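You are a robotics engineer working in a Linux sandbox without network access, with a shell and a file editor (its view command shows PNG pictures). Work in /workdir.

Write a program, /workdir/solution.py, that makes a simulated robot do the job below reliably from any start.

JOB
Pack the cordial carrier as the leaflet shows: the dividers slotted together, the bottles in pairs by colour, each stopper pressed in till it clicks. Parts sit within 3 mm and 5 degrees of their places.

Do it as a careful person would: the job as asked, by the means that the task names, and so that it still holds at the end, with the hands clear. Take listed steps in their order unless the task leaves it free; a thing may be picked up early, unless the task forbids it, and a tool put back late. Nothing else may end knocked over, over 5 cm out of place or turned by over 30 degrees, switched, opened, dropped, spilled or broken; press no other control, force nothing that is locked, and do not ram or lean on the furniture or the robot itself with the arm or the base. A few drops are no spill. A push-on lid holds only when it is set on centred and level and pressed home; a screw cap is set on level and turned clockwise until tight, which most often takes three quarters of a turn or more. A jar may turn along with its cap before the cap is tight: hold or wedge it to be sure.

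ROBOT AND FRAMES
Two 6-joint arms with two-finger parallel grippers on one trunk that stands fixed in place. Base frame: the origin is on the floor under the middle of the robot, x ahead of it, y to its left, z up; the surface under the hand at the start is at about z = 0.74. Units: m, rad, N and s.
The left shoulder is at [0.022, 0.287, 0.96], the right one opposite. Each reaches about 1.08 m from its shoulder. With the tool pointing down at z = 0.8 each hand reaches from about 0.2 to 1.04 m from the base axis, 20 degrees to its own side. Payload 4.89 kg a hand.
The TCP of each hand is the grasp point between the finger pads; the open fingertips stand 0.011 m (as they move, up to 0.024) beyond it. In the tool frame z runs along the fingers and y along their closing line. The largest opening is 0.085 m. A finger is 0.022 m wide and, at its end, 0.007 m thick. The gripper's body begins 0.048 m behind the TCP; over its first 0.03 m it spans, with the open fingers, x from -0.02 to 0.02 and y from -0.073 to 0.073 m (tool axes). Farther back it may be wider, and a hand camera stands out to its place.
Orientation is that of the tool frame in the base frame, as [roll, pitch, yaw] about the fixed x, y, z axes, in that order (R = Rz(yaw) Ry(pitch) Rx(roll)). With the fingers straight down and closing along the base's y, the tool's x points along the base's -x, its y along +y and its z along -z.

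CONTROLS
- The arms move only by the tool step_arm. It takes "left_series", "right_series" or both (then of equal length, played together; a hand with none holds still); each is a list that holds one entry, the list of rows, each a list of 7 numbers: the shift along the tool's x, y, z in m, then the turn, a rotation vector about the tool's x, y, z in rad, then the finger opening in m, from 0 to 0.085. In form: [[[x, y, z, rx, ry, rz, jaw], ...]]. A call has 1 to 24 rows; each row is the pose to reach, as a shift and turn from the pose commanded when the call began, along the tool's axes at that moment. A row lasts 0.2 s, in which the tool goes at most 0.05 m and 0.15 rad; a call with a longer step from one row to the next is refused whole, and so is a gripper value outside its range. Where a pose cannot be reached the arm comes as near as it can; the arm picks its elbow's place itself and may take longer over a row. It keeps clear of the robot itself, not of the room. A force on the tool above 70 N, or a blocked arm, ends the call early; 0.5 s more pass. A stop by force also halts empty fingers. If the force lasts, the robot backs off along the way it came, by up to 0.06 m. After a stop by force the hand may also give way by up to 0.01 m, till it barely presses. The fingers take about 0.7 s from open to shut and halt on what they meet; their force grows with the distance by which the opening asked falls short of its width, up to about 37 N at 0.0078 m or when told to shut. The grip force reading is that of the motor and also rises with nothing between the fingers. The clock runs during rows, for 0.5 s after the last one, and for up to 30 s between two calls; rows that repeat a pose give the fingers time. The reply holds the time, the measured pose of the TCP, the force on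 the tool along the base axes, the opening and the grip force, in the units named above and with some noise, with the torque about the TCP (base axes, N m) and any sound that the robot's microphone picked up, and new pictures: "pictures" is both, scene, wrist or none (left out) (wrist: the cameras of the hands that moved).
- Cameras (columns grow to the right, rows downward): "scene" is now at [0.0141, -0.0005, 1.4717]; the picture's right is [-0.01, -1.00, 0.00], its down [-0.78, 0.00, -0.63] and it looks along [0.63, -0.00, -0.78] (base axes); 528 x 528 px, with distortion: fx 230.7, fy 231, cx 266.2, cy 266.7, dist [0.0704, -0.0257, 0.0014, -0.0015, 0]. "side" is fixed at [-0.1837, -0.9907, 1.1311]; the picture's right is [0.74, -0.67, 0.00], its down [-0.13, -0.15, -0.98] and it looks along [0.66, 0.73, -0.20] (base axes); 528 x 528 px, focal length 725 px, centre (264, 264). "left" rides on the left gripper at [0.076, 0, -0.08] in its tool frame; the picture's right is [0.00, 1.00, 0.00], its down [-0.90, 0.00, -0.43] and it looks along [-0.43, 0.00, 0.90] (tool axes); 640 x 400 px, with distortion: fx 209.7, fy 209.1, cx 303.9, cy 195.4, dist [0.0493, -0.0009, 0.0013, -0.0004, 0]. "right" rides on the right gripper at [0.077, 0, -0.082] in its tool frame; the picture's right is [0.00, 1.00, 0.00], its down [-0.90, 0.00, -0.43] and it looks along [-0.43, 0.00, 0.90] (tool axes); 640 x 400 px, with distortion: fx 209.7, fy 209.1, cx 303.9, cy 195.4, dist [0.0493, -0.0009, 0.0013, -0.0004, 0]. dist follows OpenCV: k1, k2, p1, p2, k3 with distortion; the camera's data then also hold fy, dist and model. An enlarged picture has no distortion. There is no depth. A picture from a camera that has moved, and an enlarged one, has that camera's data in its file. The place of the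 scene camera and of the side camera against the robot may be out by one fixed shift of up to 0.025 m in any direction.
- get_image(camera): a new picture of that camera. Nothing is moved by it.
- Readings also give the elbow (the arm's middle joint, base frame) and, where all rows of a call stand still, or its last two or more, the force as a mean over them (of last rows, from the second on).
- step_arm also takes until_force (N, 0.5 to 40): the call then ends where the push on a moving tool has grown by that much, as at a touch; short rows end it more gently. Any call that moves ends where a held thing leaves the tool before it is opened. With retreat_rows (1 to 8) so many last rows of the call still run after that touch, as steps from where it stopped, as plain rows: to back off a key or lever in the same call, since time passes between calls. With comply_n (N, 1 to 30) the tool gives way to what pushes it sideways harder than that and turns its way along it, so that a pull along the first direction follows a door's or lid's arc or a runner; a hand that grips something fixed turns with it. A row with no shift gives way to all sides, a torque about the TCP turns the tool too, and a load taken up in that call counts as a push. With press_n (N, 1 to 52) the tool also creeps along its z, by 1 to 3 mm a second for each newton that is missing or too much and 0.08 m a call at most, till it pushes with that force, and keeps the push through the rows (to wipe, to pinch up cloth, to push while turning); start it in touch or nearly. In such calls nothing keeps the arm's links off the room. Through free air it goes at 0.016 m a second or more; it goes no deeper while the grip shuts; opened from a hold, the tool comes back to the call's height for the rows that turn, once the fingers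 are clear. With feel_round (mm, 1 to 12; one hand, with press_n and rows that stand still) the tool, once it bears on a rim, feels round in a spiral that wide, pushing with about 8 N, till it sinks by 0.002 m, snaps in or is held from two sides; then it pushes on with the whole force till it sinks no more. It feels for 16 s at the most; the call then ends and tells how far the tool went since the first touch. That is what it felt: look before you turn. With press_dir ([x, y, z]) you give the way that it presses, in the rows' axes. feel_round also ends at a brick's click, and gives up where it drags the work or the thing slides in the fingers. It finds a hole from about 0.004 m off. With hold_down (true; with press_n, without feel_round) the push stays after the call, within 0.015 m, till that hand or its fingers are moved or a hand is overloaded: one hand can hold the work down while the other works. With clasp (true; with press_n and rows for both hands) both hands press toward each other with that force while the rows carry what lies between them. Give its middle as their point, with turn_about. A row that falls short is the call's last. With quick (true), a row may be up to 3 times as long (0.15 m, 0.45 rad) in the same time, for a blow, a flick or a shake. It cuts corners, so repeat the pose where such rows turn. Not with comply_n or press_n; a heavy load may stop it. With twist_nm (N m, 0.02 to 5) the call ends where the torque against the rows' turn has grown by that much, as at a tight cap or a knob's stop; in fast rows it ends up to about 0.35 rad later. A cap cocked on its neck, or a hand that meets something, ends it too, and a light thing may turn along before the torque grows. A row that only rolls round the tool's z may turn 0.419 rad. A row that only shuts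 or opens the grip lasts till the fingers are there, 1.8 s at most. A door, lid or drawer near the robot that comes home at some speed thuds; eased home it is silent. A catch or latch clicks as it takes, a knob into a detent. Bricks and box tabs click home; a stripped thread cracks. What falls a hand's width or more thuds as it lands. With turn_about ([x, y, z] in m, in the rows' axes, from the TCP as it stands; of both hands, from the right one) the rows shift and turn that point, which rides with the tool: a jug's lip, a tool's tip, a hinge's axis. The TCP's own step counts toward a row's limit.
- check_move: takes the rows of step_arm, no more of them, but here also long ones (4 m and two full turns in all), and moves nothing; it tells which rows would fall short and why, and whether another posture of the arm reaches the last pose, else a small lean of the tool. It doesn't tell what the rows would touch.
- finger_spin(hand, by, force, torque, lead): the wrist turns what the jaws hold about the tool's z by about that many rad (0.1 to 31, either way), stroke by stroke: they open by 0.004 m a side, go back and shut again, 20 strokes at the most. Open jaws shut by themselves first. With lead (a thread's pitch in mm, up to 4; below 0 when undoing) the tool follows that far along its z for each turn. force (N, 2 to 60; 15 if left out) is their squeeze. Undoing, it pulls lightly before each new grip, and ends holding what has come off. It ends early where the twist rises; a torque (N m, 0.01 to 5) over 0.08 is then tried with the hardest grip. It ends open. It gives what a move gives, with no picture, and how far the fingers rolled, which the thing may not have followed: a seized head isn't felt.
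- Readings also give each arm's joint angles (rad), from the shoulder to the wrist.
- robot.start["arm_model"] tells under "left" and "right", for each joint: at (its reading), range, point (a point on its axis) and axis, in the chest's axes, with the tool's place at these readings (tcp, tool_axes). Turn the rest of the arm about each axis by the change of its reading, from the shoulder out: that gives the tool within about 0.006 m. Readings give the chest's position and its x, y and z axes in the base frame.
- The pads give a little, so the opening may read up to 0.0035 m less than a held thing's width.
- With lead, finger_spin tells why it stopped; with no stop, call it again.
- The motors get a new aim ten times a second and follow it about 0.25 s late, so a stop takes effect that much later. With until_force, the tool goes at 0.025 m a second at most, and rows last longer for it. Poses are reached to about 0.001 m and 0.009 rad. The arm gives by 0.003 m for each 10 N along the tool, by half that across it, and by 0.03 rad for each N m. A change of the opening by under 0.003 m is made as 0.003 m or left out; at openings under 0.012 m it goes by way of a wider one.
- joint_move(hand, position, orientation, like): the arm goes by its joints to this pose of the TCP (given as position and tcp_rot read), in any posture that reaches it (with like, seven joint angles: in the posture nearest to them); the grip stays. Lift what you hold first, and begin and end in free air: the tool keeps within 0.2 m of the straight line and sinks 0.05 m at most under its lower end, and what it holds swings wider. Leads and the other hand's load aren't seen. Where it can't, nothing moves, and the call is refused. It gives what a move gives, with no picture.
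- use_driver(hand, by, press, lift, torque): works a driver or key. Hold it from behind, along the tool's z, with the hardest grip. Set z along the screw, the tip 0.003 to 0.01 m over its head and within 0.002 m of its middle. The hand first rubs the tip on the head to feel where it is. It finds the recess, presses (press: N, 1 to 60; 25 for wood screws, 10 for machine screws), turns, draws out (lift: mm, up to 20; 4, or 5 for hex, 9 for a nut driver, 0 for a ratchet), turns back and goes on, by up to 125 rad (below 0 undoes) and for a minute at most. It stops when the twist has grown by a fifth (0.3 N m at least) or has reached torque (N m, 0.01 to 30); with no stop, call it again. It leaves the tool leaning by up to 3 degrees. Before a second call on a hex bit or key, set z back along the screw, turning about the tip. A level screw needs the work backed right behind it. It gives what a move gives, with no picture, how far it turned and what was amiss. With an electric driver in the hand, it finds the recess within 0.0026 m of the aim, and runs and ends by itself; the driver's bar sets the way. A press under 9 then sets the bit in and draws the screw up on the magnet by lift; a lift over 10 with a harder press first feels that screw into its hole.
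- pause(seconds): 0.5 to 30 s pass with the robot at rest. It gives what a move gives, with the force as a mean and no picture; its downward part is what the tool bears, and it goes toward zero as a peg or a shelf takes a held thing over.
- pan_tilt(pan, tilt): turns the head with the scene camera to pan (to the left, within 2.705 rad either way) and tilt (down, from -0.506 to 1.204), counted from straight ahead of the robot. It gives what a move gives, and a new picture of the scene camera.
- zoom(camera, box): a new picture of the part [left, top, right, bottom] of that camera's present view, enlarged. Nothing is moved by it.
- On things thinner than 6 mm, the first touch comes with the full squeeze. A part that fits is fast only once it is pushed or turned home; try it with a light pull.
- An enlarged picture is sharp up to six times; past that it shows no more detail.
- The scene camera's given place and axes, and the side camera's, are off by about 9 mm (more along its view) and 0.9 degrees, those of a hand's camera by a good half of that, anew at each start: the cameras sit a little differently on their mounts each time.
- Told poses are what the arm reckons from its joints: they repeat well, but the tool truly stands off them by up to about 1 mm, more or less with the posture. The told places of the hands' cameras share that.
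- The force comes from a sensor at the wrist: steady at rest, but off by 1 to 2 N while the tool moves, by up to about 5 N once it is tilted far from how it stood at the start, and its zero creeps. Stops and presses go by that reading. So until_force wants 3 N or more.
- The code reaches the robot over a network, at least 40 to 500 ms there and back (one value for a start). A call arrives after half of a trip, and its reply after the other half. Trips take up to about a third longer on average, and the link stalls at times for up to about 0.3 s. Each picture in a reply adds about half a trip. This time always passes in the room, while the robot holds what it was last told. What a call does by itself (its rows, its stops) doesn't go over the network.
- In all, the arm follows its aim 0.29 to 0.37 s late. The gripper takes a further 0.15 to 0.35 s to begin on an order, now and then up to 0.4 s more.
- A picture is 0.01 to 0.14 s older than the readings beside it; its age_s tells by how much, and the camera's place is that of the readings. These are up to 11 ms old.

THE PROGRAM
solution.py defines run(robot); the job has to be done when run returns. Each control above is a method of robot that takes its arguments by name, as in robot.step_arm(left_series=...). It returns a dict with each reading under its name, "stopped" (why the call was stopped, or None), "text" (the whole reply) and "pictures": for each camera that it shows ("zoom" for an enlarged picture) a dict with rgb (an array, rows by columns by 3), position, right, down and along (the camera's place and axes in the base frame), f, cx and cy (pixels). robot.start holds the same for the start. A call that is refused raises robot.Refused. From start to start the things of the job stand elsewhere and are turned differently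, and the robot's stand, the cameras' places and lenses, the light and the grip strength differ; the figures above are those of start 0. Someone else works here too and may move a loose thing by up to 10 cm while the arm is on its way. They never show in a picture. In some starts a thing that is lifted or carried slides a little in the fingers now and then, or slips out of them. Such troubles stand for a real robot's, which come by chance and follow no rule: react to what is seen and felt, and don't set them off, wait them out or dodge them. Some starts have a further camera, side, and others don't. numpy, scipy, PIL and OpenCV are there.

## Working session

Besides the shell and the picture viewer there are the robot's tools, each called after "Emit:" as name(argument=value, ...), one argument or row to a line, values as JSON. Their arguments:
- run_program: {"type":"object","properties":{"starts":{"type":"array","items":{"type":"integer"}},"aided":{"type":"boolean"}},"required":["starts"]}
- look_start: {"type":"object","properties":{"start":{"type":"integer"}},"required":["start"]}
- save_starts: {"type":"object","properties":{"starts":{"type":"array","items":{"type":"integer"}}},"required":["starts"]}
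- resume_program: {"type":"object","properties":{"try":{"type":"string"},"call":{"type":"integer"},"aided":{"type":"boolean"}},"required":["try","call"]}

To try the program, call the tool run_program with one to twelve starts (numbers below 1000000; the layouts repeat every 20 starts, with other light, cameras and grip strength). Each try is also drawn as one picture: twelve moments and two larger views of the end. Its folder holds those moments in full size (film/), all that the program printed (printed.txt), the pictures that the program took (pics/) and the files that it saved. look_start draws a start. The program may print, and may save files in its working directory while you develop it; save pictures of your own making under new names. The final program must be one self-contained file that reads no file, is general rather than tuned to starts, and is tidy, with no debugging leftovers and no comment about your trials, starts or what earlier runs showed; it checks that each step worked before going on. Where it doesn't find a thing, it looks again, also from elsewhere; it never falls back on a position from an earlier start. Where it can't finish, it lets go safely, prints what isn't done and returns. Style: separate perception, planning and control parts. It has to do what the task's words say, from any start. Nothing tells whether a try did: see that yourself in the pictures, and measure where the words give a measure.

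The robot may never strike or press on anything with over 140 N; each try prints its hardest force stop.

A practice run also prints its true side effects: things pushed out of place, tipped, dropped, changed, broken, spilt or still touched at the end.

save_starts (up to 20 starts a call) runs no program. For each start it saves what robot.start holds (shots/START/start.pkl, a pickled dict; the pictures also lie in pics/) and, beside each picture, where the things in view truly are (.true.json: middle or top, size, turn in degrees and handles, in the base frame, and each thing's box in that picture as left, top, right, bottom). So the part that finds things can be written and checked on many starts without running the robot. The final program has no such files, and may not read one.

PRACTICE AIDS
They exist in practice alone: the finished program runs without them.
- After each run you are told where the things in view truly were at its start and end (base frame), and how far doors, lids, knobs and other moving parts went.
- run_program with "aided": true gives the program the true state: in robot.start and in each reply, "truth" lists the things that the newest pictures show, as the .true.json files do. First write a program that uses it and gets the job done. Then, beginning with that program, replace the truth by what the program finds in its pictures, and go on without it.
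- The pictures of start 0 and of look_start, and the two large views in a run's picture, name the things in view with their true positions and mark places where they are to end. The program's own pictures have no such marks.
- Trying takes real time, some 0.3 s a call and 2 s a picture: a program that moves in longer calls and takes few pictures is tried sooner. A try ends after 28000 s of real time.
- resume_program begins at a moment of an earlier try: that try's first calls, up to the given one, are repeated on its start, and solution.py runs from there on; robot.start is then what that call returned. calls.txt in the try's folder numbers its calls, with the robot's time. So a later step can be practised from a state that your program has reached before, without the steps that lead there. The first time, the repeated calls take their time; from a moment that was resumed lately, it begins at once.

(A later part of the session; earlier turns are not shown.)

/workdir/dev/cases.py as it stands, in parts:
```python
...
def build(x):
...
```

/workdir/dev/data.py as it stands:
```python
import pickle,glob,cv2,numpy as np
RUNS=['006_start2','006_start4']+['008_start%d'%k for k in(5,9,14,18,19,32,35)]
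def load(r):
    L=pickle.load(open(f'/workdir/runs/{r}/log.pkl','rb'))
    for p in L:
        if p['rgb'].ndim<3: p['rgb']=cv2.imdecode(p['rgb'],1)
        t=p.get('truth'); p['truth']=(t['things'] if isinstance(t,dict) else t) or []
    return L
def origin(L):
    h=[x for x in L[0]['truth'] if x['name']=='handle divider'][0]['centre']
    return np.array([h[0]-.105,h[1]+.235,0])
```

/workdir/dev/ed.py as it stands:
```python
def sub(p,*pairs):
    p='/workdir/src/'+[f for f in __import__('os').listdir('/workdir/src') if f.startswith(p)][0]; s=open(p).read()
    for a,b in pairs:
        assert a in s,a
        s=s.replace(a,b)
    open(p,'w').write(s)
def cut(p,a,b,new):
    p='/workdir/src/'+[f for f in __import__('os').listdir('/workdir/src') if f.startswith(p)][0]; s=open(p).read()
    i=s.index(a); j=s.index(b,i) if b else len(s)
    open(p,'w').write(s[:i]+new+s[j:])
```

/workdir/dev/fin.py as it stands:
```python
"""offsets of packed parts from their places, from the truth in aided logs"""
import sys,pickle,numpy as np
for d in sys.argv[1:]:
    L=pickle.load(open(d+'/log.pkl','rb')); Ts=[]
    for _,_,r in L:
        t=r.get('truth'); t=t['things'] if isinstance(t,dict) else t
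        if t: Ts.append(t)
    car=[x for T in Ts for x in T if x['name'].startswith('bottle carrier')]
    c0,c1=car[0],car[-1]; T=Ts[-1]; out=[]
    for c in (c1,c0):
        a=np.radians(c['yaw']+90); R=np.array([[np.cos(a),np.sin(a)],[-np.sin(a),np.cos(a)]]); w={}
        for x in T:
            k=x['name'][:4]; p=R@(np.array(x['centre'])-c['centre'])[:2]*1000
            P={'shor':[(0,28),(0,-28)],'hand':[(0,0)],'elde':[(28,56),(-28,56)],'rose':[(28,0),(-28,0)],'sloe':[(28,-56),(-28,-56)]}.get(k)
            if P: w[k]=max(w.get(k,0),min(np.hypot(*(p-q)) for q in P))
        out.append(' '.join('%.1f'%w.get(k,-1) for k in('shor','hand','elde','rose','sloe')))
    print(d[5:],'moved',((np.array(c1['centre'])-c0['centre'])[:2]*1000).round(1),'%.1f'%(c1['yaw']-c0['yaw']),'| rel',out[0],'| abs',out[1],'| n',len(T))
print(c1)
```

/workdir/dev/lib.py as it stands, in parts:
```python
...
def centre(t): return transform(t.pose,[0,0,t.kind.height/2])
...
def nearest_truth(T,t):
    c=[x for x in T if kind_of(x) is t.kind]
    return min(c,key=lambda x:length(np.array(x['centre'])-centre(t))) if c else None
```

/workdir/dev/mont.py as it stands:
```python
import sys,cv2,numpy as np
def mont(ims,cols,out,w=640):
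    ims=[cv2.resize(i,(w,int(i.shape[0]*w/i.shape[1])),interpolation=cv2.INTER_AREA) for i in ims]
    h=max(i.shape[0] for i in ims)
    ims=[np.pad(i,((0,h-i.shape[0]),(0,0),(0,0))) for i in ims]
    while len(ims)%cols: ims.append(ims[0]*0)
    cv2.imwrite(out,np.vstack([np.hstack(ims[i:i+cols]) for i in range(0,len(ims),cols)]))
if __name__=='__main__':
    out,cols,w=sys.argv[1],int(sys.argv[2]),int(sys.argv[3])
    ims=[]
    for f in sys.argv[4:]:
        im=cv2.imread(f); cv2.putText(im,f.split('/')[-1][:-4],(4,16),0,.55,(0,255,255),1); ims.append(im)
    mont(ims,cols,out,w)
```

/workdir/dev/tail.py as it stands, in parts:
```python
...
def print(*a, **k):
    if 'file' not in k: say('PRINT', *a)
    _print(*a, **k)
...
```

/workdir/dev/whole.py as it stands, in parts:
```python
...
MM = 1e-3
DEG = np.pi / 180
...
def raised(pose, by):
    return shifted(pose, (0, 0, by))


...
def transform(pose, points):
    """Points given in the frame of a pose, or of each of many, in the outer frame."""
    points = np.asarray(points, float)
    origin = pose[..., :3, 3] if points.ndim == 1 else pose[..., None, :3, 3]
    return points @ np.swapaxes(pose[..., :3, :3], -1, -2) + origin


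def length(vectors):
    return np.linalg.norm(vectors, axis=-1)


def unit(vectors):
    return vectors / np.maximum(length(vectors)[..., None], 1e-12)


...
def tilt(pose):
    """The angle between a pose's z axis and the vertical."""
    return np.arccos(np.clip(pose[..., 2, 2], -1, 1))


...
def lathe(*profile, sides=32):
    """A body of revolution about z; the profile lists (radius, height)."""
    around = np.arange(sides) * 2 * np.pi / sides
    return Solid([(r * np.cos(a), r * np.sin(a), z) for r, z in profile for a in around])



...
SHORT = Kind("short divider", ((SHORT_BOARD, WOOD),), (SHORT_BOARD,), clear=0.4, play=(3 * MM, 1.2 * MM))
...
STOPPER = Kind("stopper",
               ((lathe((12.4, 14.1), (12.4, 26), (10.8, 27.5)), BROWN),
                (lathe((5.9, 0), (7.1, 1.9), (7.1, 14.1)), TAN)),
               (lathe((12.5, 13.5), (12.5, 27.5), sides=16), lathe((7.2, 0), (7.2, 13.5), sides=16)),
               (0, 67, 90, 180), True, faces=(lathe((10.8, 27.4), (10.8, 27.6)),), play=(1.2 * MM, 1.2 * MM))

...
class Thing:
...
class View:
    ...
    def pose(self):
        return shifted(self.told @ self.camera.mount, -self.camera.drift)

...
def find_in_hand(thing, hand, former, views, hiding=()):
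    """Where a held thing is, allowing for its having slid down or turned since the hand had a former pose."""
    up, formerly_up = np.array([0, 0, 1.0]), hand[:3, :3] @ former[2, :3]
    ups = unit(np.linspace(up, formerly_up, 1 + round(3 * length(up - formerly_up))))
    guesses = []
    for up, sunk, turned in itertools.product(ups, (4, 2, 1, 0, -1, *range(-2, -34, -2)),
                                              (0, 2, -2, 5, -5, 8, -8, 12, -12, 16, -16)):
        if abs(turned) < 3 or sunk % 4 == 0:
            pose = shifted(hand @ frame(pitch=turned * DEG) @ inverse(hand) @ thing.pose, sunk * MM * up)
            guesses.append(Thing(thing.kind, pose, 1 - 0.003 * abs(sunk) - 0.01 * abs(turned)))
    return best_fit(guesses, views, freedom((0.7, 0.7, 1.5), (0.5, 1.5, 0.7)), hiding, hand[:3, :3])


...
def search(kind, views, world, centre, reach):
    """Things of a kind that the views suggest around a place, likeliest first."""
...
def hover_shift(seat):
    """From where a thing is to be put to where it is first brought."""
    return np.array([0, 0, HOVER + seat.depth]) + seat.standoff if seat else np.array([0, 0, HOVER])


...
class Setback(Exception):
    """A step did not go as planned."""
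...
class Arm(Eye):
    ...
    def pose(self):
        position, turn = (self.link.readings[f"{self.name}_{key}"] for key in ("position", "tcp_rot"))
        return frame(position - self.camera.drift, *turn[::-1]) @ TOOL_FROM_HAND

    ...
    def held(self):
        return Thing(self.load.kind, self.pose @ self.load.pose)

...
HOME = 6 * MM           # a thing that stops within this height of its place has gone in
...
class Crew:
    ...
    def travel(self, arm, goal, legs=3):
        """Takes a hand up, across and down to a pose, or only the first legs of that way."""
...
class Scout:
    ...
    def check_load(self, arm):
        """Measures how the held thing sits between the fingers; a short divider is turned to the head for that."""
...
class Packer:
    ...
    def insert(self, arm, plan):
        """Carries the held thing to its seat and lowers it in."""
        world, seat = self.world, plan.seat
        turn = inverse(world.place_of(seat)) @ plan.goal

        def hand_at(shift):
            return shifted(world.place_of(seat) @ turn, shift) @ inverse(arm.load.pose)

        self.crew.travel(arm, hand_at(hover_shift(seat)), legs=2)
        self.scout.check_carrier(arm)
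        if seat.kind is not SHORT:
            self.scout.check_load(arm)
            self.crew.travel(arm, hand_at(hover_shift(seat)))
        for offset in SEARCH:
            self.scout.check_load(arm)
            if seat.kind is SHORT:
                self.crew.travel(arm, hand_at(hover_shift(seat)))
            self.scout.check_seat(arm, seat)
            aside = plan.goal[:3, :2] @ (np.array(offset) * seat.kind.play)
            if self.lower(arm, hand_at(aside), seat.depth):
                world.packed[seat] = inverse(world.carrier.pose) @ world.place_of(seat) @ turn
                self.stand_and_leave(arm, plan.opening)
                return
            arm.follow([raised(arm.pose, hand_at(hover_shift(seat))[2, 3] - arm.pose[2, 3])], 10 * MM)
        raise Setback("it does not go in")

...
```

```bash
cd /workdir && python - <<'E'
import sys; sys.path.insert(0,'dev')
from ed import *
sub('b_',("lathe((12.4, 14.1), (12.4, 26), (10.8, 27.5))","lathe((12.5, 14.1), (12.5, 26), (11, 27.5))"),("lathe((10.8, 27.4), (10.8, 27.6))","lathe((11, 27.4), (11, 27.6))"))
sub('c_',("""        if abs(turned) < 3 or sunk % 4 == 0:
""","""        odds = 1 - 0.25 * abs(sunk) * MM / thing.kind.radius - 0.01 * abs(turned)
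        if odds > 0.6 and (abs(turned) < 3 or sunk % 4 == 0):
"""),("Thing(thing.kind, pose, 1 - 0.003 * abs(sunk) - 0.01 * abs(turned))","Thing(thing.kind, pose, odds)"))
sub('f_',("""            self.scout.check_load(arm)
            if seat.kind is SHORT:
                self.crew.travel(arm, hand_at(hover_shift(seat)))
""","""            self.scout.check_load(arm)
            if seat.kind is SHORT:
                self.crew.travel(arm, hand_at(hover_shift(seat)))
            if seat.kind is STOPPER and length(transform(plan.grasp.pose @ arm.load.pose, STOPPER.middle) - STOPPER.middle) > HOME:
                raise Setback("it has slid too far in the fingers")
"""))
E
cat > dev/h6.py <<'E'
from lib import *
from cases import build
import pickle
C=[c for c in pickle.load(open('/workdir/dev/held.pkl','rb')) if c['args'][0][1]=='stopper' and not c['k']]
print(STOPPER.radius); R=[]; part=int(sys.argv[1])
for c in C[part::2]:
    t,H,F,V,hid=build(c['args']); ray=unit(t.middle-V[0].eye); a=np.degrees(np.arccos(-ray@t.pose[:3,2])); x=nearest_truth(c['truth'],t)
    r=find_in_hand(t,H,F,V,hid); mv=length(r.middle-t.middle)*1000
    if mv>3.5 or r.score<.55: print(c['run'],c['n'],'ang %.0f %.2f moved %.1f'%(a,r.score,mv),((centre(r)-x['centre'])*1000).round(1),'prior',((centre(t)-x['centre'])*1000).round(1),'t%.0f'%(tilt(r.pose)/DEG),x['tilt'],flush=True)
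    e=[]
    if len(R)%4==0 or a<30:
        for s in (5,10):
            q=find_in_hand(Thing(STOPPER,raised(t.pose,s*MM)),H,F,V,hid); e.append(length(q.middle-r.middle)*1000)
        if max(e)>2: print('   slid',c['run'],c['n'],'ang %.0f'%a,np.round(e,1),flush=True)
    R.append((r.score,mv))
print(len(R),np.mean(R,0))
E
cd dev; (OMP_NUM_THREADS=1 timeout 560 python h6.py 0 > o1.txt &  OMP_NUM_THREADS=1 timeout 560 python h6.py 1 > o2.txt; wait); cat o1.txt o2.txt
```

```text
0.02201090638751617
014_start2 553 ang 106 0.52 moved 1.3 [ 0.3  2.3 -0.3] prior [1.2 3.1 0.2] t90 90
015_start22 545 ang 143 0.39 moved 0.6 [-0.4  1.8 -0.1] prior [-0.7  2.   0.1] t179 179
017_start45 551 ang 53 0.51 moved 0.8 [ 0.3  0.2 -0.3] prior [ 0.5 -0.2 -1.2] t68 69
156 [0.79 1.05]
0.02201090638751617
   slid 014_start2 684 ang 4 [1.3 8.5]
   slid 014_start5 651 ang 6 [1. 8.]
015_start22 649 ang 103 0.54 moved 0.6 [-1.5  1.8  0.4] prior [-1.3  1.9 -0.1] t90 90
015_start22 720 ang 103 0.50 moved 1.2 [-1.6  1.2 -0.1] prior [-1.2  2.1  0.6] t90 90
   slid 015_start38 610 ang 16 [ 4.1 10.4]
   slid 017_start42 673 ang 14 [ 2.9 10.6]
017_start51 368 ang 41 0.80 moved 3.9 [ 0.1 -0.1  0.1] prior [-0.5 -0.7  3.9] t1 0
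020_start55 551 ang 90 0.62 moved 3.8 [ 3.2  0.7 -0.7] prior [-1.1 -0.1 -1.2] t5 9
020_start62 488 ang 144 0.53 moved 1.2 [-0.4  0.3  1.7] prior [-0.2 -0.7  2.4] t179 180
020_start62 618 ang 96 0.55 moved 0.8 [-1.  -2.2  1.5] prior [-0.8 -2.3  2.4] t90 90
020_start62 689 ang 144 0.55 moved 1.4 [-1.   0.5  1.1] prior [-0.1 -0.4  1.5] t179 179
156 [0.79 0.94]
```

```bash
cd /workdir && grep -h "check_mouth.*free" runs/020_*/log.txt | python -c "
import sys,re,numpy as np
A=[]
for l in sys.stdin:
    m=re.search(r'off(\[.*?\]) true(\[.*?\])',l)
    if m: A.append(eval(m.group(1))+eval(m.group(2)))
A=np.array(A); print(len(A),'meas',A[:,:2].mean(0).round(2),A[:,:2].std(0).round(2),'true',A[:,2:].mean(0).round(2),A[:,2:].std(0).round(2),'diff',(A[:,:2]-A[:,2:]).std(0).round(2)); print(np.sort(np.hypot(A[:,0],A[:,1]))[-8:].round(1),np.sort(np.hypot(A[:,2],A[:,3]))[-8:].round(1))"; grep -c "check_mouth UNSEEN" runs/020_*/log.txt | tr '\n' ' ' | sed 's/runs.020_start//g; s/.log.txt//g'; timeout 300 python dev/fin.py runs/020_* | head -12
```

```text
80 meas [-0.68  0.05] [0.84 0.78] true [-0.39  0.06] [0.92 0.98] diff [0.66 0.76]
[2.1 2.1 2.2 2.2 2.6 2.8 2.8 3. ] [2.2 2.2 2.2 2.2 2.2 2.8 2.8 2.8]
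44:0 49:0 53:0 54:0 55:0 56:0 57:0 58:0 59:0 62:0 64:0 72:0 020_start44 moved [1. 0.] 0.0 | rel 1.0 0.0 1.0 1.0 1.0 | abs 1.4 1.0 1.0 1.4 1.0 | n 15
020_start49 moved [1. 0.] 0.0 | rel 1.0 1.4 1.0 1.4 1.4 | abs 1.4 1.0 1.0 2.2 1.0 | n 15
020_start53 moved [2. 1.] 1.0 | rel 1.1 1.0 1.5 1.1 1.1 | abs 2.8 2.8 2.2 3.2 3.6 | n 15
020_start54 moved [ 0. -1.] 0.0 | rel 0.0 0.0 1.0 2.0 1.4 | abs 1.0 1.0 1.4 2.2 2.2 | n 15
020_start55 moved [1. 1.] 0.0 | rel 0.0 0.0 1.0 1.0 1.0 | abs 1.4 1.4 1.4 1.4 1.0 | n 15
020_start56 moved [0. 0.] 0.0 | rel 1.0 0.0 2.0 2.2 2.0 | abs 1.0 0.0 2.0 2.2 2.0 | n 15
020_start57 moved [ 0. -1.] 0.0 | rel 0.0 0.0 2.0 1.0 1.0 | abs 1.0 1.0 1.0 1.0 1.0 | n 15
020_start58 moved [ 1. -1.] 0.0 | rel 0.0 1.0 2.0 1.0 2.0 | abs 1.4 1.0 1.4 1.0 1.4 | n 15
020_start59 moved [ 0. -1.] 0.0 | rel 0.0 1.0 2.0 1.4 2.0 | abs 1.0 2.0 2.2 2.0 3.0 | n 15
020_start62 moved [-1. -1.] 0.0 | rel 0.0 1.0 1.0 2.2 1.0 | abs 1.4 1.0 1.0 2.2 2.2 | n 15
020_start64 moved [ 0. -1.] 0.0 | rel 0.0 1.0 1.4 1.0 2.0 | abs 1.0 2.0 1.4 1.4 2.2 | n 15
020_start72 moved [2. 0.] 0.0 | rel 0.0 0.0 1.4 1.4 1.4 | abs 2.0 2.0 2.2 1.4 2.0 | n 15
```

```bash
cd /workdir && timeout 550 python dev/rel2.py runs/020_* | tail -13; grep -B2 -A1 "check_mouth.*free" runs/020_*/log.txt | python -c "
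import sys,re,numpy as np
L=sys.stdin.read().splitlines()
for i,l in enumerate(L):
    m=re.search(r'off(\[.*?\]) true',l)
    if m and np.hypot(*eval(m.group(1)))>=2: print(l[9:16],L[i-2].split('txt-')[1][:40],'|',l.split('check_mouth')[1])
"
```

```text
start44 g40 (1,2|F4) (1,1|F2) (0,4|F4) (0,-4|F2) (1,1|F4) (0,0|F3) (1,-1|F2) (0,2|F2) (1,1|F2) (0,0|F2)
start49 g44 (0,0|F2) (1,0|F2) (0,0|F2) (0,0|F2) (0,0|F4) (-1,0|F2) (0,0|F2) (0,0|F4)
start53 g36 (0,1|F2) (0,1|F4) (0,0|F2) (0,0|F3) (0,0|F2) (0,1|F2) (0,0|F5) (0,0|F5) (0,0|F4)
start54 g28 (0,0|F2) (0,1|F2) (-1,0|F3) (1,0|F3) (1,0|F2) (0,0|F2) (1,0|F3) (0,0|F4) (0,0|F4)
start55 g31 (0,0|F2) (0,0|F2) (0,0|F4) (1,1|F2) (0,0|F2) (0,0|F2) (0,0|F4) (0,0|F4)
start56 g34 (0,1|F2) (1,0|F2) (0,-1|F2) (0,1|F2) (0,0|F2) (-1,0|F3) (-1,0|F2)
start57 g30 (0,0|F2) (1,0|F3) (0,0|F2) (0,-1|F2) (0,0|F2) (0,-1|F3)
start58 g30 (0,0|F2) (1,0|F2) (0,0|F2) (0,0|F3) (0,0|F2) (0,0|F2) (0,0|F4)
start59 g38 (0,0|F2) (0,0|F3) (0,0|F2) (0,0|F2) (0,0|F2) (1,0|F2) (0,0|F2)
start62 g27 (0,0|F4) (1,0|F2) (1,0|F2) (1,0|F2) (0,0|F2) (0,0|F3) (0,0|F4) (1,0|F5) (0,0|F4)
start64 g30 (0,-1|F2) (0,0|F3) (0,0|F2) (0,0|F2) (0,0|F3) (0,0|F2)
start72 g42 (-1,0|F3) (0,0|F2) (0,0|F2) (0,1|F3) (0,0|F2) (0,0|F2) (0,0|F4)
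[(np.float64(0.0), 56), (np.float64(1.0), 33), (np.float64(2.0), 2), (np.float64(4.0), 2)]
start44 267 494 lower True [-0.3,0.4,-1.2]  |  far_yello off[-2.0,1.7] true[-2.0,2.0] free 
start44 311 577 lower True [-0.8,-0.0,1.5]  |  near_yell off[2.5,1.2] true[2.0,2.0] free Traceback (most recent call last):
  File "<string>", line 6, in <module>
    if m and np.hypot(*eval(m.group(1)))>=2: print(l[9:16],L[i-2].split('txt-')[1][:40],'|',l.split('check_mouth')[1])
                                                           ~~~~~~~~~~~~~~~~~~~~^^^
IndexError: list index out of range
```

```bash
cd /workdir && grep -h "check_mouth.*free" runs/020_start44/log.txt | head -12; cat > dev/rel.py <<'E'
import sys,pickle,numpy as np
def show(run,a,b,name):
    L=pickle.load(open('runs/'+run+'/log.pkl','rb')); print(run)
    for i in range(a,b):
        n,kw,r=L[i]; t=r.get('truth'); t=t['things'] if isinstance(t,dict) else t
        s='left' if 'left_series' in kw else 'right'
        if n!='step_arm': continue
        p=np.array(r[s+'_position']); x=min([x for x in t if x['name'].startswith(name)],key=lambda x:np.linalg.norm(np.array(x['centre'])-p+[0,0,.05]))
        print(i,len(kw[s+'_series'][0]),kw.get('until_force') or '',*(p*1000).round(1),'yaw%.0f'%np.degrees(r[s+'_tcp_rot'][2]),'w%.1f'%(r[s+'_width']*1000),*r[s+'_contact_force'],'|',*x['centre'],x['tilt'])
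show(sys.argv[1],int(sys.argv[2]),int(sys.argv[3]),sys.argv[4])
E
python dev/rel.py 020_start44 308 340 elde
```

```text
271 499 check_mouth far_yello off[-2.0,1.7] true[-2.0,2.0] free 
286 526 check_mouth far_yello off[-1.4,-0.1] true[-1.0,0.0] free 
315 582 check_mouth near_yell off[2.5,1.2] true[2.0,2.0] free 
329 608 check_mouth near_yell off[-1.5,-2.4] true[-2.0,-2.0] free 
372 691 check_mouth far_red_b off[-0.7,0.0] true[0.0,0.0] free 
400 746 check_mouth near_red_ off[-0.5,-0.7] true[-1.0,-1.0] free 
425 795 check_mouth far_purpl off[-0.3,2.0] true[0.0,2.0] free 
442 825 check_mouth far_purpl off[-0.3,0.4] true[0.0,0.0] free 
502 952 check_mouth near_purp off[-0.8,0.7] true[-1.0,0.0] free 
020_start44
308 2  592.2 -39.3 956.1 yaw150 w22.8 0.1 -0.6 -2.2 | 0.592 -0.039 0.892 0
309 23 7 592.4 -38.8 901.9 yaw150 w22.8 -0.1 -0.4 -1.5 | 0.593 -0.039 0.838 0
310 16 7 591.5 -39.3 882.2 yaw150 w22.8 -0.2 -0.2 -2.2 | 0.591 -0.039 0.818 0
311 2  591.5 -39.4 882.1 yaw150 w22.8 -0.9 0.1 3.5 | 0.592 -0.04 0.818 0
312 2  591.5 -39.4 882.2 yaw150 w38.0 0.0 -0.4 0.0 | 0.594 -0.037 0.818 0
313 6  592.6 -39.9 925.0 yaw150 w38.0 0.1 -0.9 -0.7 | 0.594 -0.037 0.818 0
315 2  593.7 -37.9 926.8 yaw150 w38.0 -0.3 -0.6 -1.1 | 0.594 -0.037 0.818 0
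316 2  593.8 -37.8 926.9 yaw150 w38.0 -0.2 -0.8 -0.7 | 0.594 -0.037 0.818 0
317 2  593.8 -37.8 926.8 yaw150 w38.0 0.1 -0.3 -0.6 | 0.594 -0.037 0.818 0
318 20 7 593.7 -37.9 881.8 yaw150 w38.0 -0.1 -0.3 -0.1 | 0.594 -0.037 0.818 0
319 2  593.7 -37.9 881.8 yaw151 w22.8 0.0 0.0 -0.1 | 0.594 -0.038 0.818 0
320 2  593.5 -37.7 886.6 yaw151 w22.4 0.1 -0.7 -2.7 | 0.593 -0.037 0.823 0
321 2  593.5 -37.8 888.4 yaw151 w22.4 -0.3 -0.3 -2.8 | 0.593 -0.037 0.825 0
322 2  593.5 -37.8 887.5 yaw151 w22.4 -0.4 -0.5 -2.8 | 0.593 -0.037 0.824 0
323 2  591.4 -38.8 887.6 yaw151 w22.4 0.7 -0.5 -3.1 | 0.591 -0.038 0.824 0
324 9 7 591.8 -38.7 881.7 yaw151 w22.4 0.2 -0.6 -2.1 | 0.592 -0.038 0.818 0
325 2  592.1 -38.8 881.6 yaw150 w22.4 0.7 -0.2 2.3 | 0.592 -0.038 0.818 0
326 2  592.0 -38.7 881.7 yaw150 w37.6 -0.1 -0.4 -0.1 | 0.59 -0.041 0.818 0
327 6  591.6 -38.7 924.4 yaw150 w37.6 -0.2 -0.9 -0.7 | 0.59 -0.041 0.818 0
329 2  590.5 -41.7 926.4 yaw150 w37.6 0.2 -0.5 -0.7 | 0.59 -0.041 0.818 0
330 2  589.6 -41.6 926.4 yaw150 w37.6 0.3 -0.6 -0.6 | 0.59 -0.041 0.818 0
331 19 7 589.3 -41.7 882.0 yaw150 w37.6 0.1 -0.3 -0.2 | 0.59 -0.041 0.818 0
332 2  589.3 -41.6 882.0 yaw151 w22.0 0.4 0.1 0.1 | 0.59 -0.041 0.818 0
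333 2  589.0 -41.3 886.2 yaw150 w22.0 0.1 0.5 -3.1 | 0.59 -0.042 0.822 0
334 2  590.0 -41.3 887.7 yaw150 w22.0 0.0 -0.1 -2.7 | 0.591 -0.041 0.824 0
335 2  591.2 -40.5 887.8 yaw150 w22.0 -0.2 -0.2 -2.7 | 0.592 -0.04 0.824 0
336 2  591.5 -38.3 887.5 yaw150 w22.0 0.1 -0.9 -3.3 | 0.592 -0.038 0.824 0
337 2  591.4 -39.4 887.8 yaw150 w22.0 0.2 -0.8 -2.7 | 0.592 -0.039 0.824 0
338 10 7 591.2 -39.5 881.9 yaw150 w22.0 0.0 -0.6 0.4 | 0.592 -0.04 0.818 0
339 2  591.2 -39.4 881.9 yaw150 w22.0 -0.1 -0.4 3.5 | 0.592 -0.04 0.818 0
```

```bash
cd /workdir && ls && wc -l src/* && cat src/f_job*
```

```text
__pycache__
dev
pics
runs
shots
solution.py
src
start0
tt.py
  143 src/a_geometry.py
  245 src/b_models.py
  452 src/c_perception.py
  383 src/d_planning.py
  179 src/e_control.py
  431 src/f_job.py
 1833 total

# ----------------------------------------------------------------------- job

SIDES = {"right": -1, "left": 1}
ATTEMPTS = 9            # transfers and fresh looks allowed for one seat
TOUCH = 7               # force in newtons that counts as meeting something
PRESSES = (32, 40)      # forces in newtons with which a stopper is pressed, till it clicks
HOME = 6 * MM           # a thing that stops within this height of its place has gone in
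OFF_CENTRE = 2 * MM     # a bottle that stands this far from the middle of its cell is set right
LOOKOUTS = (((-20, 170), (-70, 400)), ((-160, 260), (40, 450)),     # pairs of places, from the mat's middle,
            ((40, 100), (-170, 480)), ((-300, 100), (-300, 380)))   # over which one side is looked at
SEARCH = ((0, 0), (0, 1), (0, -1), (1, 0), (-1, 0), (0, 2), (0, -2), (2, 0), (-2, 0))


class Crew:
    """The head and both arms, of which one works while the other is parked."""

    def __init__(self, robot, world):
        self.link, self.world = Link(robot), world
        self.head = Head(self.link)
        self.arms = {side: Arm(self.link, side) for side in SIDES}
        self.unparked = set(SIDES)

    def use(self, side):
        self.park(self.unparked - {side})
        self.unparked.add(side)
        return self.arms[side]

    def park(self, sides=SIDES):
        for side in sorted(self.unparked & set(sides)):
            self.travel(self.arms[side], frame((0.4, 0.56 * SIDES[side], 1.08)))
            self.unparked.remove(side)

    def route(self, arm, goal):
        return plan_route(arm.linkage, arm.pose, goal, arm.balls, self.world.solids())

    def travel(self, arm, goal, legs=3):
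        """Takes a hand up, across and down to a pose, or only the first legs of that way."""
        route = self.route(arm, goal)
        if route is None:
            raise Setback(f"there is no clear way for the {arm.name} hand")
        if arm.load and arm.load.kind is STOPPER:       # it would bounce and roll off the table
            route = kept_low(arm.linkage, arm.pose, goal, route, arm.balls, self.world.solids())
        for leg in route[:legs]:
            arm.follow(leg[::-2][::-1])

    def face(self, arm, target, distance, ray=(0.18, 0, -1), yaw=0.0, pitch=0.0):
        """Takes a hand's camera to where it sees a target along about a ray. Tells whether it could."""
        ray = transform(frame(yaw=yaw, pitch=pitch), ray)
        balls = arm.balls if arm.load else hand_balls(WIDE_OPEN)
        for goal in plan_views(arm.linkage, target, distance, ray, yaw, pitch):
            if room(arm.linkage, goal[None], balls, self.world.solids())[0] > 0.02 and self.route(arm, goal):
                self.travel(arm, goal)
                arm.grip(0 if arm.load else WIDE_OPEN)
                return True
        return False

    def head_view(self, target=None, radius=0.0):
        hands = [solid for arm in self.arms.values() for solid in (*arm.fingers, (HAND_BODY, arm.pose))]
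        return self.head.look(hands, target, radius)


class Scout:
    """Finds the things and keeps what is known of them up to date."""

    def __init__(self, crew, world):
        self.crew, self.world = crew, world

    def find_workplace(self):
        """Finds the mat and the carrier from the head, turning it if need be."""
        self.crew.park()
        for turn in (None, (0.0, 0.75), (0.4, 0.75), (-0.4, 0.75), (0.0, 1.0)):
            if turn:
                self.crew.head.turn(*turn)
            view = self.crew.head_view()
            mat = find_mat([view])
            balance(view, mat)
            carrier = find_carrier([self.crew.head_view(mat.middle, 0.35)], mat.pose, 0.15)
            if mat.score > 0.3 and carrier.score > 0.5:
                self.world.mat, self.world.carrier = mat, carrier
                return
        raise Setback("the carrier is nowhere to be seen")

    def calibrate(self, side, first):
        """Learns how a hand's camera sits by looking at the carrier from many sides."""
        crew, world, sign = self.crew, self.world, SIDES[side]
        arm, top = crew.use(side), transform(world.carrier.pose, (0, 0, CARRIER.height))
        crew.face(arm, top, 0.35)
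        wide = [arm.view()]
        pads = arm.pose, arm.width, arm.look((), transform(arm.pose, (0, 0, 5 * MM)), 0.04)
        balance(wide[0], world.mat)
        carrier = find_carrier(wide, world.carrier.pose, 0.12)
        if first:
            world.mat, world.carrier = find_mat(wide), carrier
        top, close = transform(carrier.pose, (0, 0, CARRIER.height)), []
        for yaw, pitch in ((0, -20), (-60, 0), (0, 20), (80, 0), (140, 0)):
            if crew.face(arm, top, 0.25, yaw=yaw * sign * DEG, pitch=pitch * DEG):
                close.append(arm.view(top, 0.125))
        wide += self.overlook(side, LOOKOUTS[0])
        carrier = seat_camera(carrier, close + wide, *pads)
        if carrier.score < 0.7:
            raise Setback(f"the {side} camera does not show the carrier clearly")
        drift = carrier.middle - world.carrier.middle
        if first:
            world.mat = refine(world.mat.at_height(carrier.pose[2, 3]), wide, freedom((20, 20, 0), (0, 0, 3)), 20 * MM)
        elif length(drift) < 5 * MM:
            arm.camera.drift, carrier = drift, world.carrier
        world.carrier = carrier
        return wide[1:]

    def calibrate_head(self):
        """Learns how the head's camera sits from the carrier, whose place the hands have measured."""
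        self.crew.park()
        carrier, camera = self.world.carrier, self.crew.head.camera
        view = self.crew.head_view(carrier.middle, 0.15)
        camera.drift = camera.drift + match(CARRIER, [carrier.pose], [view], 0.08)[0].middle - carrier.middle
        for reach in (10 * MM, 3 * MM):
            refine(carrier, [view], FIXED, reach, mount_free=freedom(15, 1.5))

    def overlook(self, side, lookout):
        """Views of one side of the table from over each place of a lookout."""
        arm, views = self.crew.use(side), []
        for x, y in lookout:
            target = transform(self.world.mat.pose, np.array([x, y * SIDES[side], 0]) * MM)
            self.crew.face(arm, target, 0.37)
            views.append(arm.view(target, 0.21 if lookout is LOOKOUTS[0] else 0.25))
        return views

    def survey(self, side, views):
        """Looks for the missing things in views of one side of the table."""
        world = self.world
        centre = transform(world.mat.pose, (-0.09, 0.3 * SIDES[side], 0))
        for kinds in (BOTTLES, (HANDLE, SHORT), (STOPPER,)):
            guesses = {kind: search(kind, views, world, centre, 0.34) for kind in kinds if kind in world.missing()}
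            while batch := [guesses[kind].pop(0) for kind in guesses for _ in guesses[kind][:world.missing()[kind]]]:
                world.loose += distinct(self.examine(side, batch), world.things())
        world.clutter[side] = find_clutter(views, world, centre, (0.34, 0.45)) or world.clutter.get(side, [])

    def take_stock(self, sides, lookouts=LOOKOUTS):
        """Looks over the table from place after place till every thing is accounted for."""
        for lookout, side in itertools.product(lookouts, sides):
            if lookout is LOOKOUTS[0]:
                self.world.forget(side)
            if self.world.missing():
                self.survey(side, self.overlook(side, lookout))
            if not self.world.missing():
                return

    def examine(self, side, guesses):
        """Looks closely at each guess from two places, and returns the things that are really there."""
        crew, world, found = self.crew, self.world, []
        guesses = sorted(guesses, key=lambda guess: guess.middle[0])
        while guesses:
            group = [guess for guess in guesses if length(guess.middle - guesses[0].middle) < 0.16]
            guesses = [guess for guess in guesses if guess not in group]
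            arm, views = crew.use(side), []
            for ray in ((0.02, 0.2, -1), (0.36, -0.2, -1)):
                if crew.face(arm, np.mean([guess.middle for guess in group], 0), 0.29, ray):
                    views.append([arm.view(guess.middle, 1.5 * guess.kind.radius) for guess in group])
            for guess, pair in zip(group, zip(*views)):
                found.append(recognise(guess.kind, guess.middle, world.levels(guess.middle), pair,
                                       0.5 * guess.kind.radius, world.screens(guess)))
        return [thing for thing in found if thing.score > thing.kind.clear]

    def confirm(self, arm, thing, without=None):
        """The exact pose of a resting thing before the hand; None if it is not where it was thought."""
        view = arm.view(thing.middle, 1.25 * thing.kind.radius)
        seen = find_again(thing, [view], self.world.screens(thing, without))
        return seen if seen.score > 0.35 and fill(seen, [view]) > 0.4 else None

    def check_load(self, arm):
        """Measures how the held thing sits between the fingers; a short divider is turned to the head for that."""
        if arm.load.kind is SHORT:
            self.crew.travel(arm, plan_showing(arm.linkage, arm.pose, arm.balls, self.world.solids()))
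        held = arm.held
        views = [arm.view(held.middle, 1.3 * held.kind.radius)]
        if held.kind is not STOPPER:
            views.append(self.crew.head_view(held.middle, 1.3 * held.kind.radius))
        seen = find_in_hand(held, arm.pose, arm.load_seen_at, views, self.world.screens(held))
        if seen.score > 0.3:
            pose = inverse(arm.pose) @ seen.pose
            arm.carry(held.kind, pose if held.kind.round else steadied(arm.load.pose, pose))

    def check_carrier(self, arm):
        """Measures the carrier again, and looks round for it if it has been moved. Tells whether it is seen."""
        world, carrier = self.world, self.world.carrier
        hiding = [solid for seat in world.packed for solid in world.thing_in(seat).solids] + arm.load_solids
        for lost in (False, True):
            if lost:
                carrier = find_carrier([arm.view(), self.crew.head_view(carrier.middle, 0.25)], carrier.pose, 0.13)
            for look in (arm.view, self.crew.head_view):
                view = look(transform(carrier.pose, (0, 0, CARRIER.height)), 0.125)
                seen = refine(carrier, [view], freedom((3, 3, 0), (0, 0, 1.5)), 4 * MM, hiding)
                if seen.score > 0.6:
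                    world.carrier = seen
                    return True
        return False

    def check_seat(self, arm, seat):
        """Measures where a seat is: by the carrier, or for a stopper by the mouth of its bottle."""
        if not (self.check_mouth(arm, seat.under) if seat.under else False):
            if not self.check_carrier(arm) or (seat.under and not self.check_mouth(arm, seat.under)):
                raise Setback("its place is not to be seen")

    def check_mouth(self, arm, seat):
        """Measures where the mouth of the bottle in a seat is. Tells whether it is seen."""
        bottle = self.world.thing_in(seat)
        view = arm.view(transform(bottle.pose, (0, 0, bottle.kind.height - 12 * MM)), 0.032)
        seen = find_again(bottle, [view], self.world.screens(bottle) + arm.load_solids)
        if seen.score > 0.35:
            self.world.packed[seat] = inverse(self.world.carrier.pose) @ seen.pose
        return seen.score > 0.35


class Packer:
    """Works through the leaflet."""

    def __init__(self, robot):
        self.world = World()
        self.crew = Crew(robot, self.world)
        self.scout = Scout(self.crew, self.world)
        self.plan = None        # the transfer under way

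    def prepare(self):
        self.scout.find_workplace()
        for index, side in enumerate(SIDES):
            self.scout.survey(side, self.scout.calibrate(side, first=not index))
            if not index:
                self.scout.calibrate_head()
        self.scout.take_stock(SIDES, LOOKOUTS[1:])

    def fill(self, seat):
        """Gets the right thing into a seat, starting afresh after each setback. Tells whether it did."""
        link, upset = self.crew.link, False
        for _ in range(ATTEMPTS):
            try:
                if upset:
                    self.recover(seat)
                    upset = False
                if seat not in self.world.packed:
                    link.clicks = 0
                    self.transfer(seat)
                if seat in self.world.packed:
                    if seat.kind is STOPPER and not link.clicks:
                        self.press(seat)
                    return True
            except Setback as setback:
                print(f"{seat.name}: {setback}")
                upset = True
        return False

    def recover(self, seat):
        side = self.world.side_of(self.plan.thing) if self.plan else min(self.crew.unparked, default="left")
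        self.let_go()
        if seat not in self.world.packed:
            self.scout.take_stock((side, *(SIDES.keys() - {side})))

    def transfer(self, seat):
        """Brings a thing to a seat, or one step nearer to it."""
        linkages = {side: arm.linkage for side, arm in self.crew.arms.items()}
        plan = self.plan = plan_step(linkages, self.world, seat)
        if plan is None:
            raise Setback(f"no {seat.kind.name} that could be taken is in sight")
        arm = self.crew.use(plan.side)
        self.pick(arm, plan)
        if plan.seat:
            self.insert(arm, plan)
            if seat.kind in BOTTLES:
                self.centre(arm, plan)
        else:
            self.set_down(arm, plan.goal, plan.opening)
            self.world.loose += self.scout.examine(plan.side, [Thing(plan.thing.kind, plan.goal)])

    def pick(self, arm, plan):
        """Takes a thing and lifts it free."""
        world, thing = self.world, Thing(plan.thing.kind, plan.start)
        arm.grip(min(arm.opening, plan.opening))
        self.crew.travel(arm, backed_off(thing.pose @ plan.grasp.pose))
        arm.grip(plan.opening)
        world.loose.remove(plan.thing)
        for _ in range(3):
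            expected, thing = thing, self.scout.confirm(arm, thing)
            if thing is None:
                raise Setback(f"the {expected.kind.name} is no longer where it was")
            hand = thing.pose @ plan.grasp.pose
            arm.settle(backed_off(hand))
            if length(thing.middle - expected.middle) < 3 * MM:
                break
        plan.start = thing.pose
        self.close_on(arm, hand, plan)
        miss = inverse(arm.pose) @ hand
        arm.carry(thing.kind, frame(miss[:3, 3] * (1, 0, 1), pitch=angles(miss)[1]) @ inverse(plan.grasp.pose))
        arm.follow([raised(arm.pose, lift_height(thing, world.solids()))], 10 * MM)

    def close_on(self, arm, hand, plan):
        """Feels its way down to a pose and shuts the fingers on the thing there."""
        if arm.feel(hand, TOUCH) or length(arm.pose[:3, 3] - hand[:3, 3]) > 3 * MM:
            self.open_and_leave(arm, plan.opening)
            raise Setback(f"the fingers did not get round the {plan.thing.kind.name}")
        arm.settle(hand)
        arm.grip(0)
        if abs(arm.width - plan.grasp.width) > plan.grasp.doubt:
            self.open_and_leave(arm, plan.opening)
            raise Setback(f"the fingers did not shut on the {plan.thing.kind.name} as they should")

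    def insert(self, arm, plan):
        """Carries the held thing to its seat and lowers it in."""
        world, seat = self.world, plan.seat
        turn = inverse(world.place_of(seat)) @ plan.goal

        def hand_at(shift):
            return shifted(world.place_of(seat) @ turn, shift) @ inverse(arm.load.pose)

        self.crew.travel(arm, hand_at(hover_shift(seat)), legs=2)
        self.scout.check_carrier(arm)
        if seat.kind is not SHORT:
            self.scout.check_load(arm)
            self.crew.travel(arm, hand_at(hover_shift(seat)))
        for offset in SEARCH:
            self.scout.check_load(arm)
            if seat.kind is SHORT:
                self.crew.travel(arm, hand_at(hover_shift(seat)))
            if seat.kind is STOPPER and length(transform(plan.grasp.pose @ arm.load.pose, STOPPER.middle) - STOPPER.middle) > HOME:
                raise Setback("it has slid too far in the fingers")
            self.scout.check_seat(arm, seat)
            aside = plan.goal[:3, :2] @ (np.array(offset) * seat.kind.play)
            if self.lower(arm, hand_at(aside), seat.depth):
                world.packed[seat] = inverse(world.carrier.pose) @ world.place_of(seat) @ turn
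                self.stand_and_leave(arm, plan.opening)
                return
            arm.follow([raised(arm.pose, hand_at(hover_shift(seat))[2, 3] - arm.pose[2, 3])], 10 * MM)
        raise Setback("it does not go in")

    def lower(self, arm, hand, depth):
        """Lowers the held thing till it bears on something. Tells whether the hand got down to its pose."""
        arm.settle(raised(hand, depth + 14 * MM))
        touched = arm.feel(raised(arm.pose, -depth - 30 * MM), TOUCH)
        return touched and arm.pose[2, 3] - hand[2, 3] < HOME

    def centre(self, arm, plan):
        """Checks how a bottle stands in its cell, and takes it once more if it is off the middle."""
        world, seat = self.world, plan.seat
        for _ in range(2):
            if not self.scout.check_mouth(arm, seat):
                return
            standing = world.thing_in(seat).pose
            shift = (world.place_of(seat) - standing)[:3, 3] * (1, 1, 0)
            if length(shift) < OFF_CENTRE:
                return
            hand = standing @ plan.grasp.pose
            arm.settle(backed_off(hand))
            self.close_on(arm, hand, plan)
            arm.settle(raised(hand, 6 * MM))
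            arm.settle(shifted(raised(hand, 6 * MM), shift))
            arm.feel(raised(arm.pose, -20 * MM), TOUCH)
            self.stand_and_leave(arm, plan.opening)

    def stand_and_leave(self, arm, opening):
        """Lets go of a thing that has touched down, once it stands firmly and will not rock."""
        arm.play(arm.steps_to([raised(arm.pose, -2 * MM)] * 2))
        self.open_and_leave(arm, opening)

    def open_and_leave(self, arm, opening):
        arm.release(opening)
        arm.follow([backed_off(arm.pose)], 10 * MM)

    def set_down(self, arm, pose, opening):
        """Puts the held thing down at a pose."""
        for _ in range(2):
            self.crew.travel(arm, shifted(pose, hover_shift(None)) @ inverse(arm.load.pose))
            self.scout.check_load(arm)
        hand = pose @ inverse(arm.load.pose)
        arm.settle(raised(hand, 14 * MM))
        arm.feel(raised(hand, -1 * MM if arm.load.kind is STOPPER else -8 * MM), 4, 1 * MM)
        self.open_and_leave(arm, opening)

    def press(self, seat):
        """Presses a stopper that stands in its bottle till it clicks."""
        crew, world = self.crew, self.world
        arm, stopper = crew.use(min(crew.unparked, default="right")), world.thing_in(seat)
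        seen = self.scout.confirm(arm, stopper, without=seat) or stopper
        top = transform(seen.pose, (0, 0, STOPPER.height))
        hand = plan_press(arm.linkage, arm.pose, top, world.solids(without=seat))
        if hand is None:
            raise Setback("there is no room to press it")
        arm.grip(0)
        crew.travel(arm, raised(hand, 20 * MM))
        arm.settle(raised(hand, 12 * MM))
        if not arm.feel(raised(arm.pose, -18 * MM), TOUCH, 2 * MM):
            arm.follow([raised(hand, 30 * MM)])
            del world.packed[seat]
            raise Setback("it is not in its bottle")
        for force in PRESSES:
            if not crew.link.clicks:
                arm.feel(raised(arm.pose, -32 * MM), force, 1.5 * MM)
        arm.follow([raised(hand, 30 * MM)], 10 * MM)
        if not crew.link.clicks:
            raise Setback("it has not clicked")

    def let_go(self):
        """Puts back whatever is still held."""
        for arm in self.crew.arms.values():
            if arm.load:
                pose = plan_return(arm.linkage, arm.pose, arm.balls, arm.load, self.world, self.plan.start)
                if pose is None:
                    raise Setback(f"there is no place to put the {arm.load.kind.name} down")
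                self.set_down(arm, pose, self.plan.opening)

    def pack(self):
        undone = list(self.world.seats)
        try:
            self.prepare()
            for step in self.world.steps:
                for seat in step:
                    if self.fill(seat):
                        undone.remove(seat)
                    else:
                        self.let_go()
                if any(seat in undone for seat in step):
                    break
        except Setback as setback:
            print(f"Giving up: {setback}")
        try:
            self.crew.park()
        except Setback as setback:
            print(f"The hands are not parked: {setback}")
        print("Not done: " + ", ".join(seat.name for seat in undone) if undone else "The carrier is packed.")


def run(robot):
    Packer(robot).pack()
```

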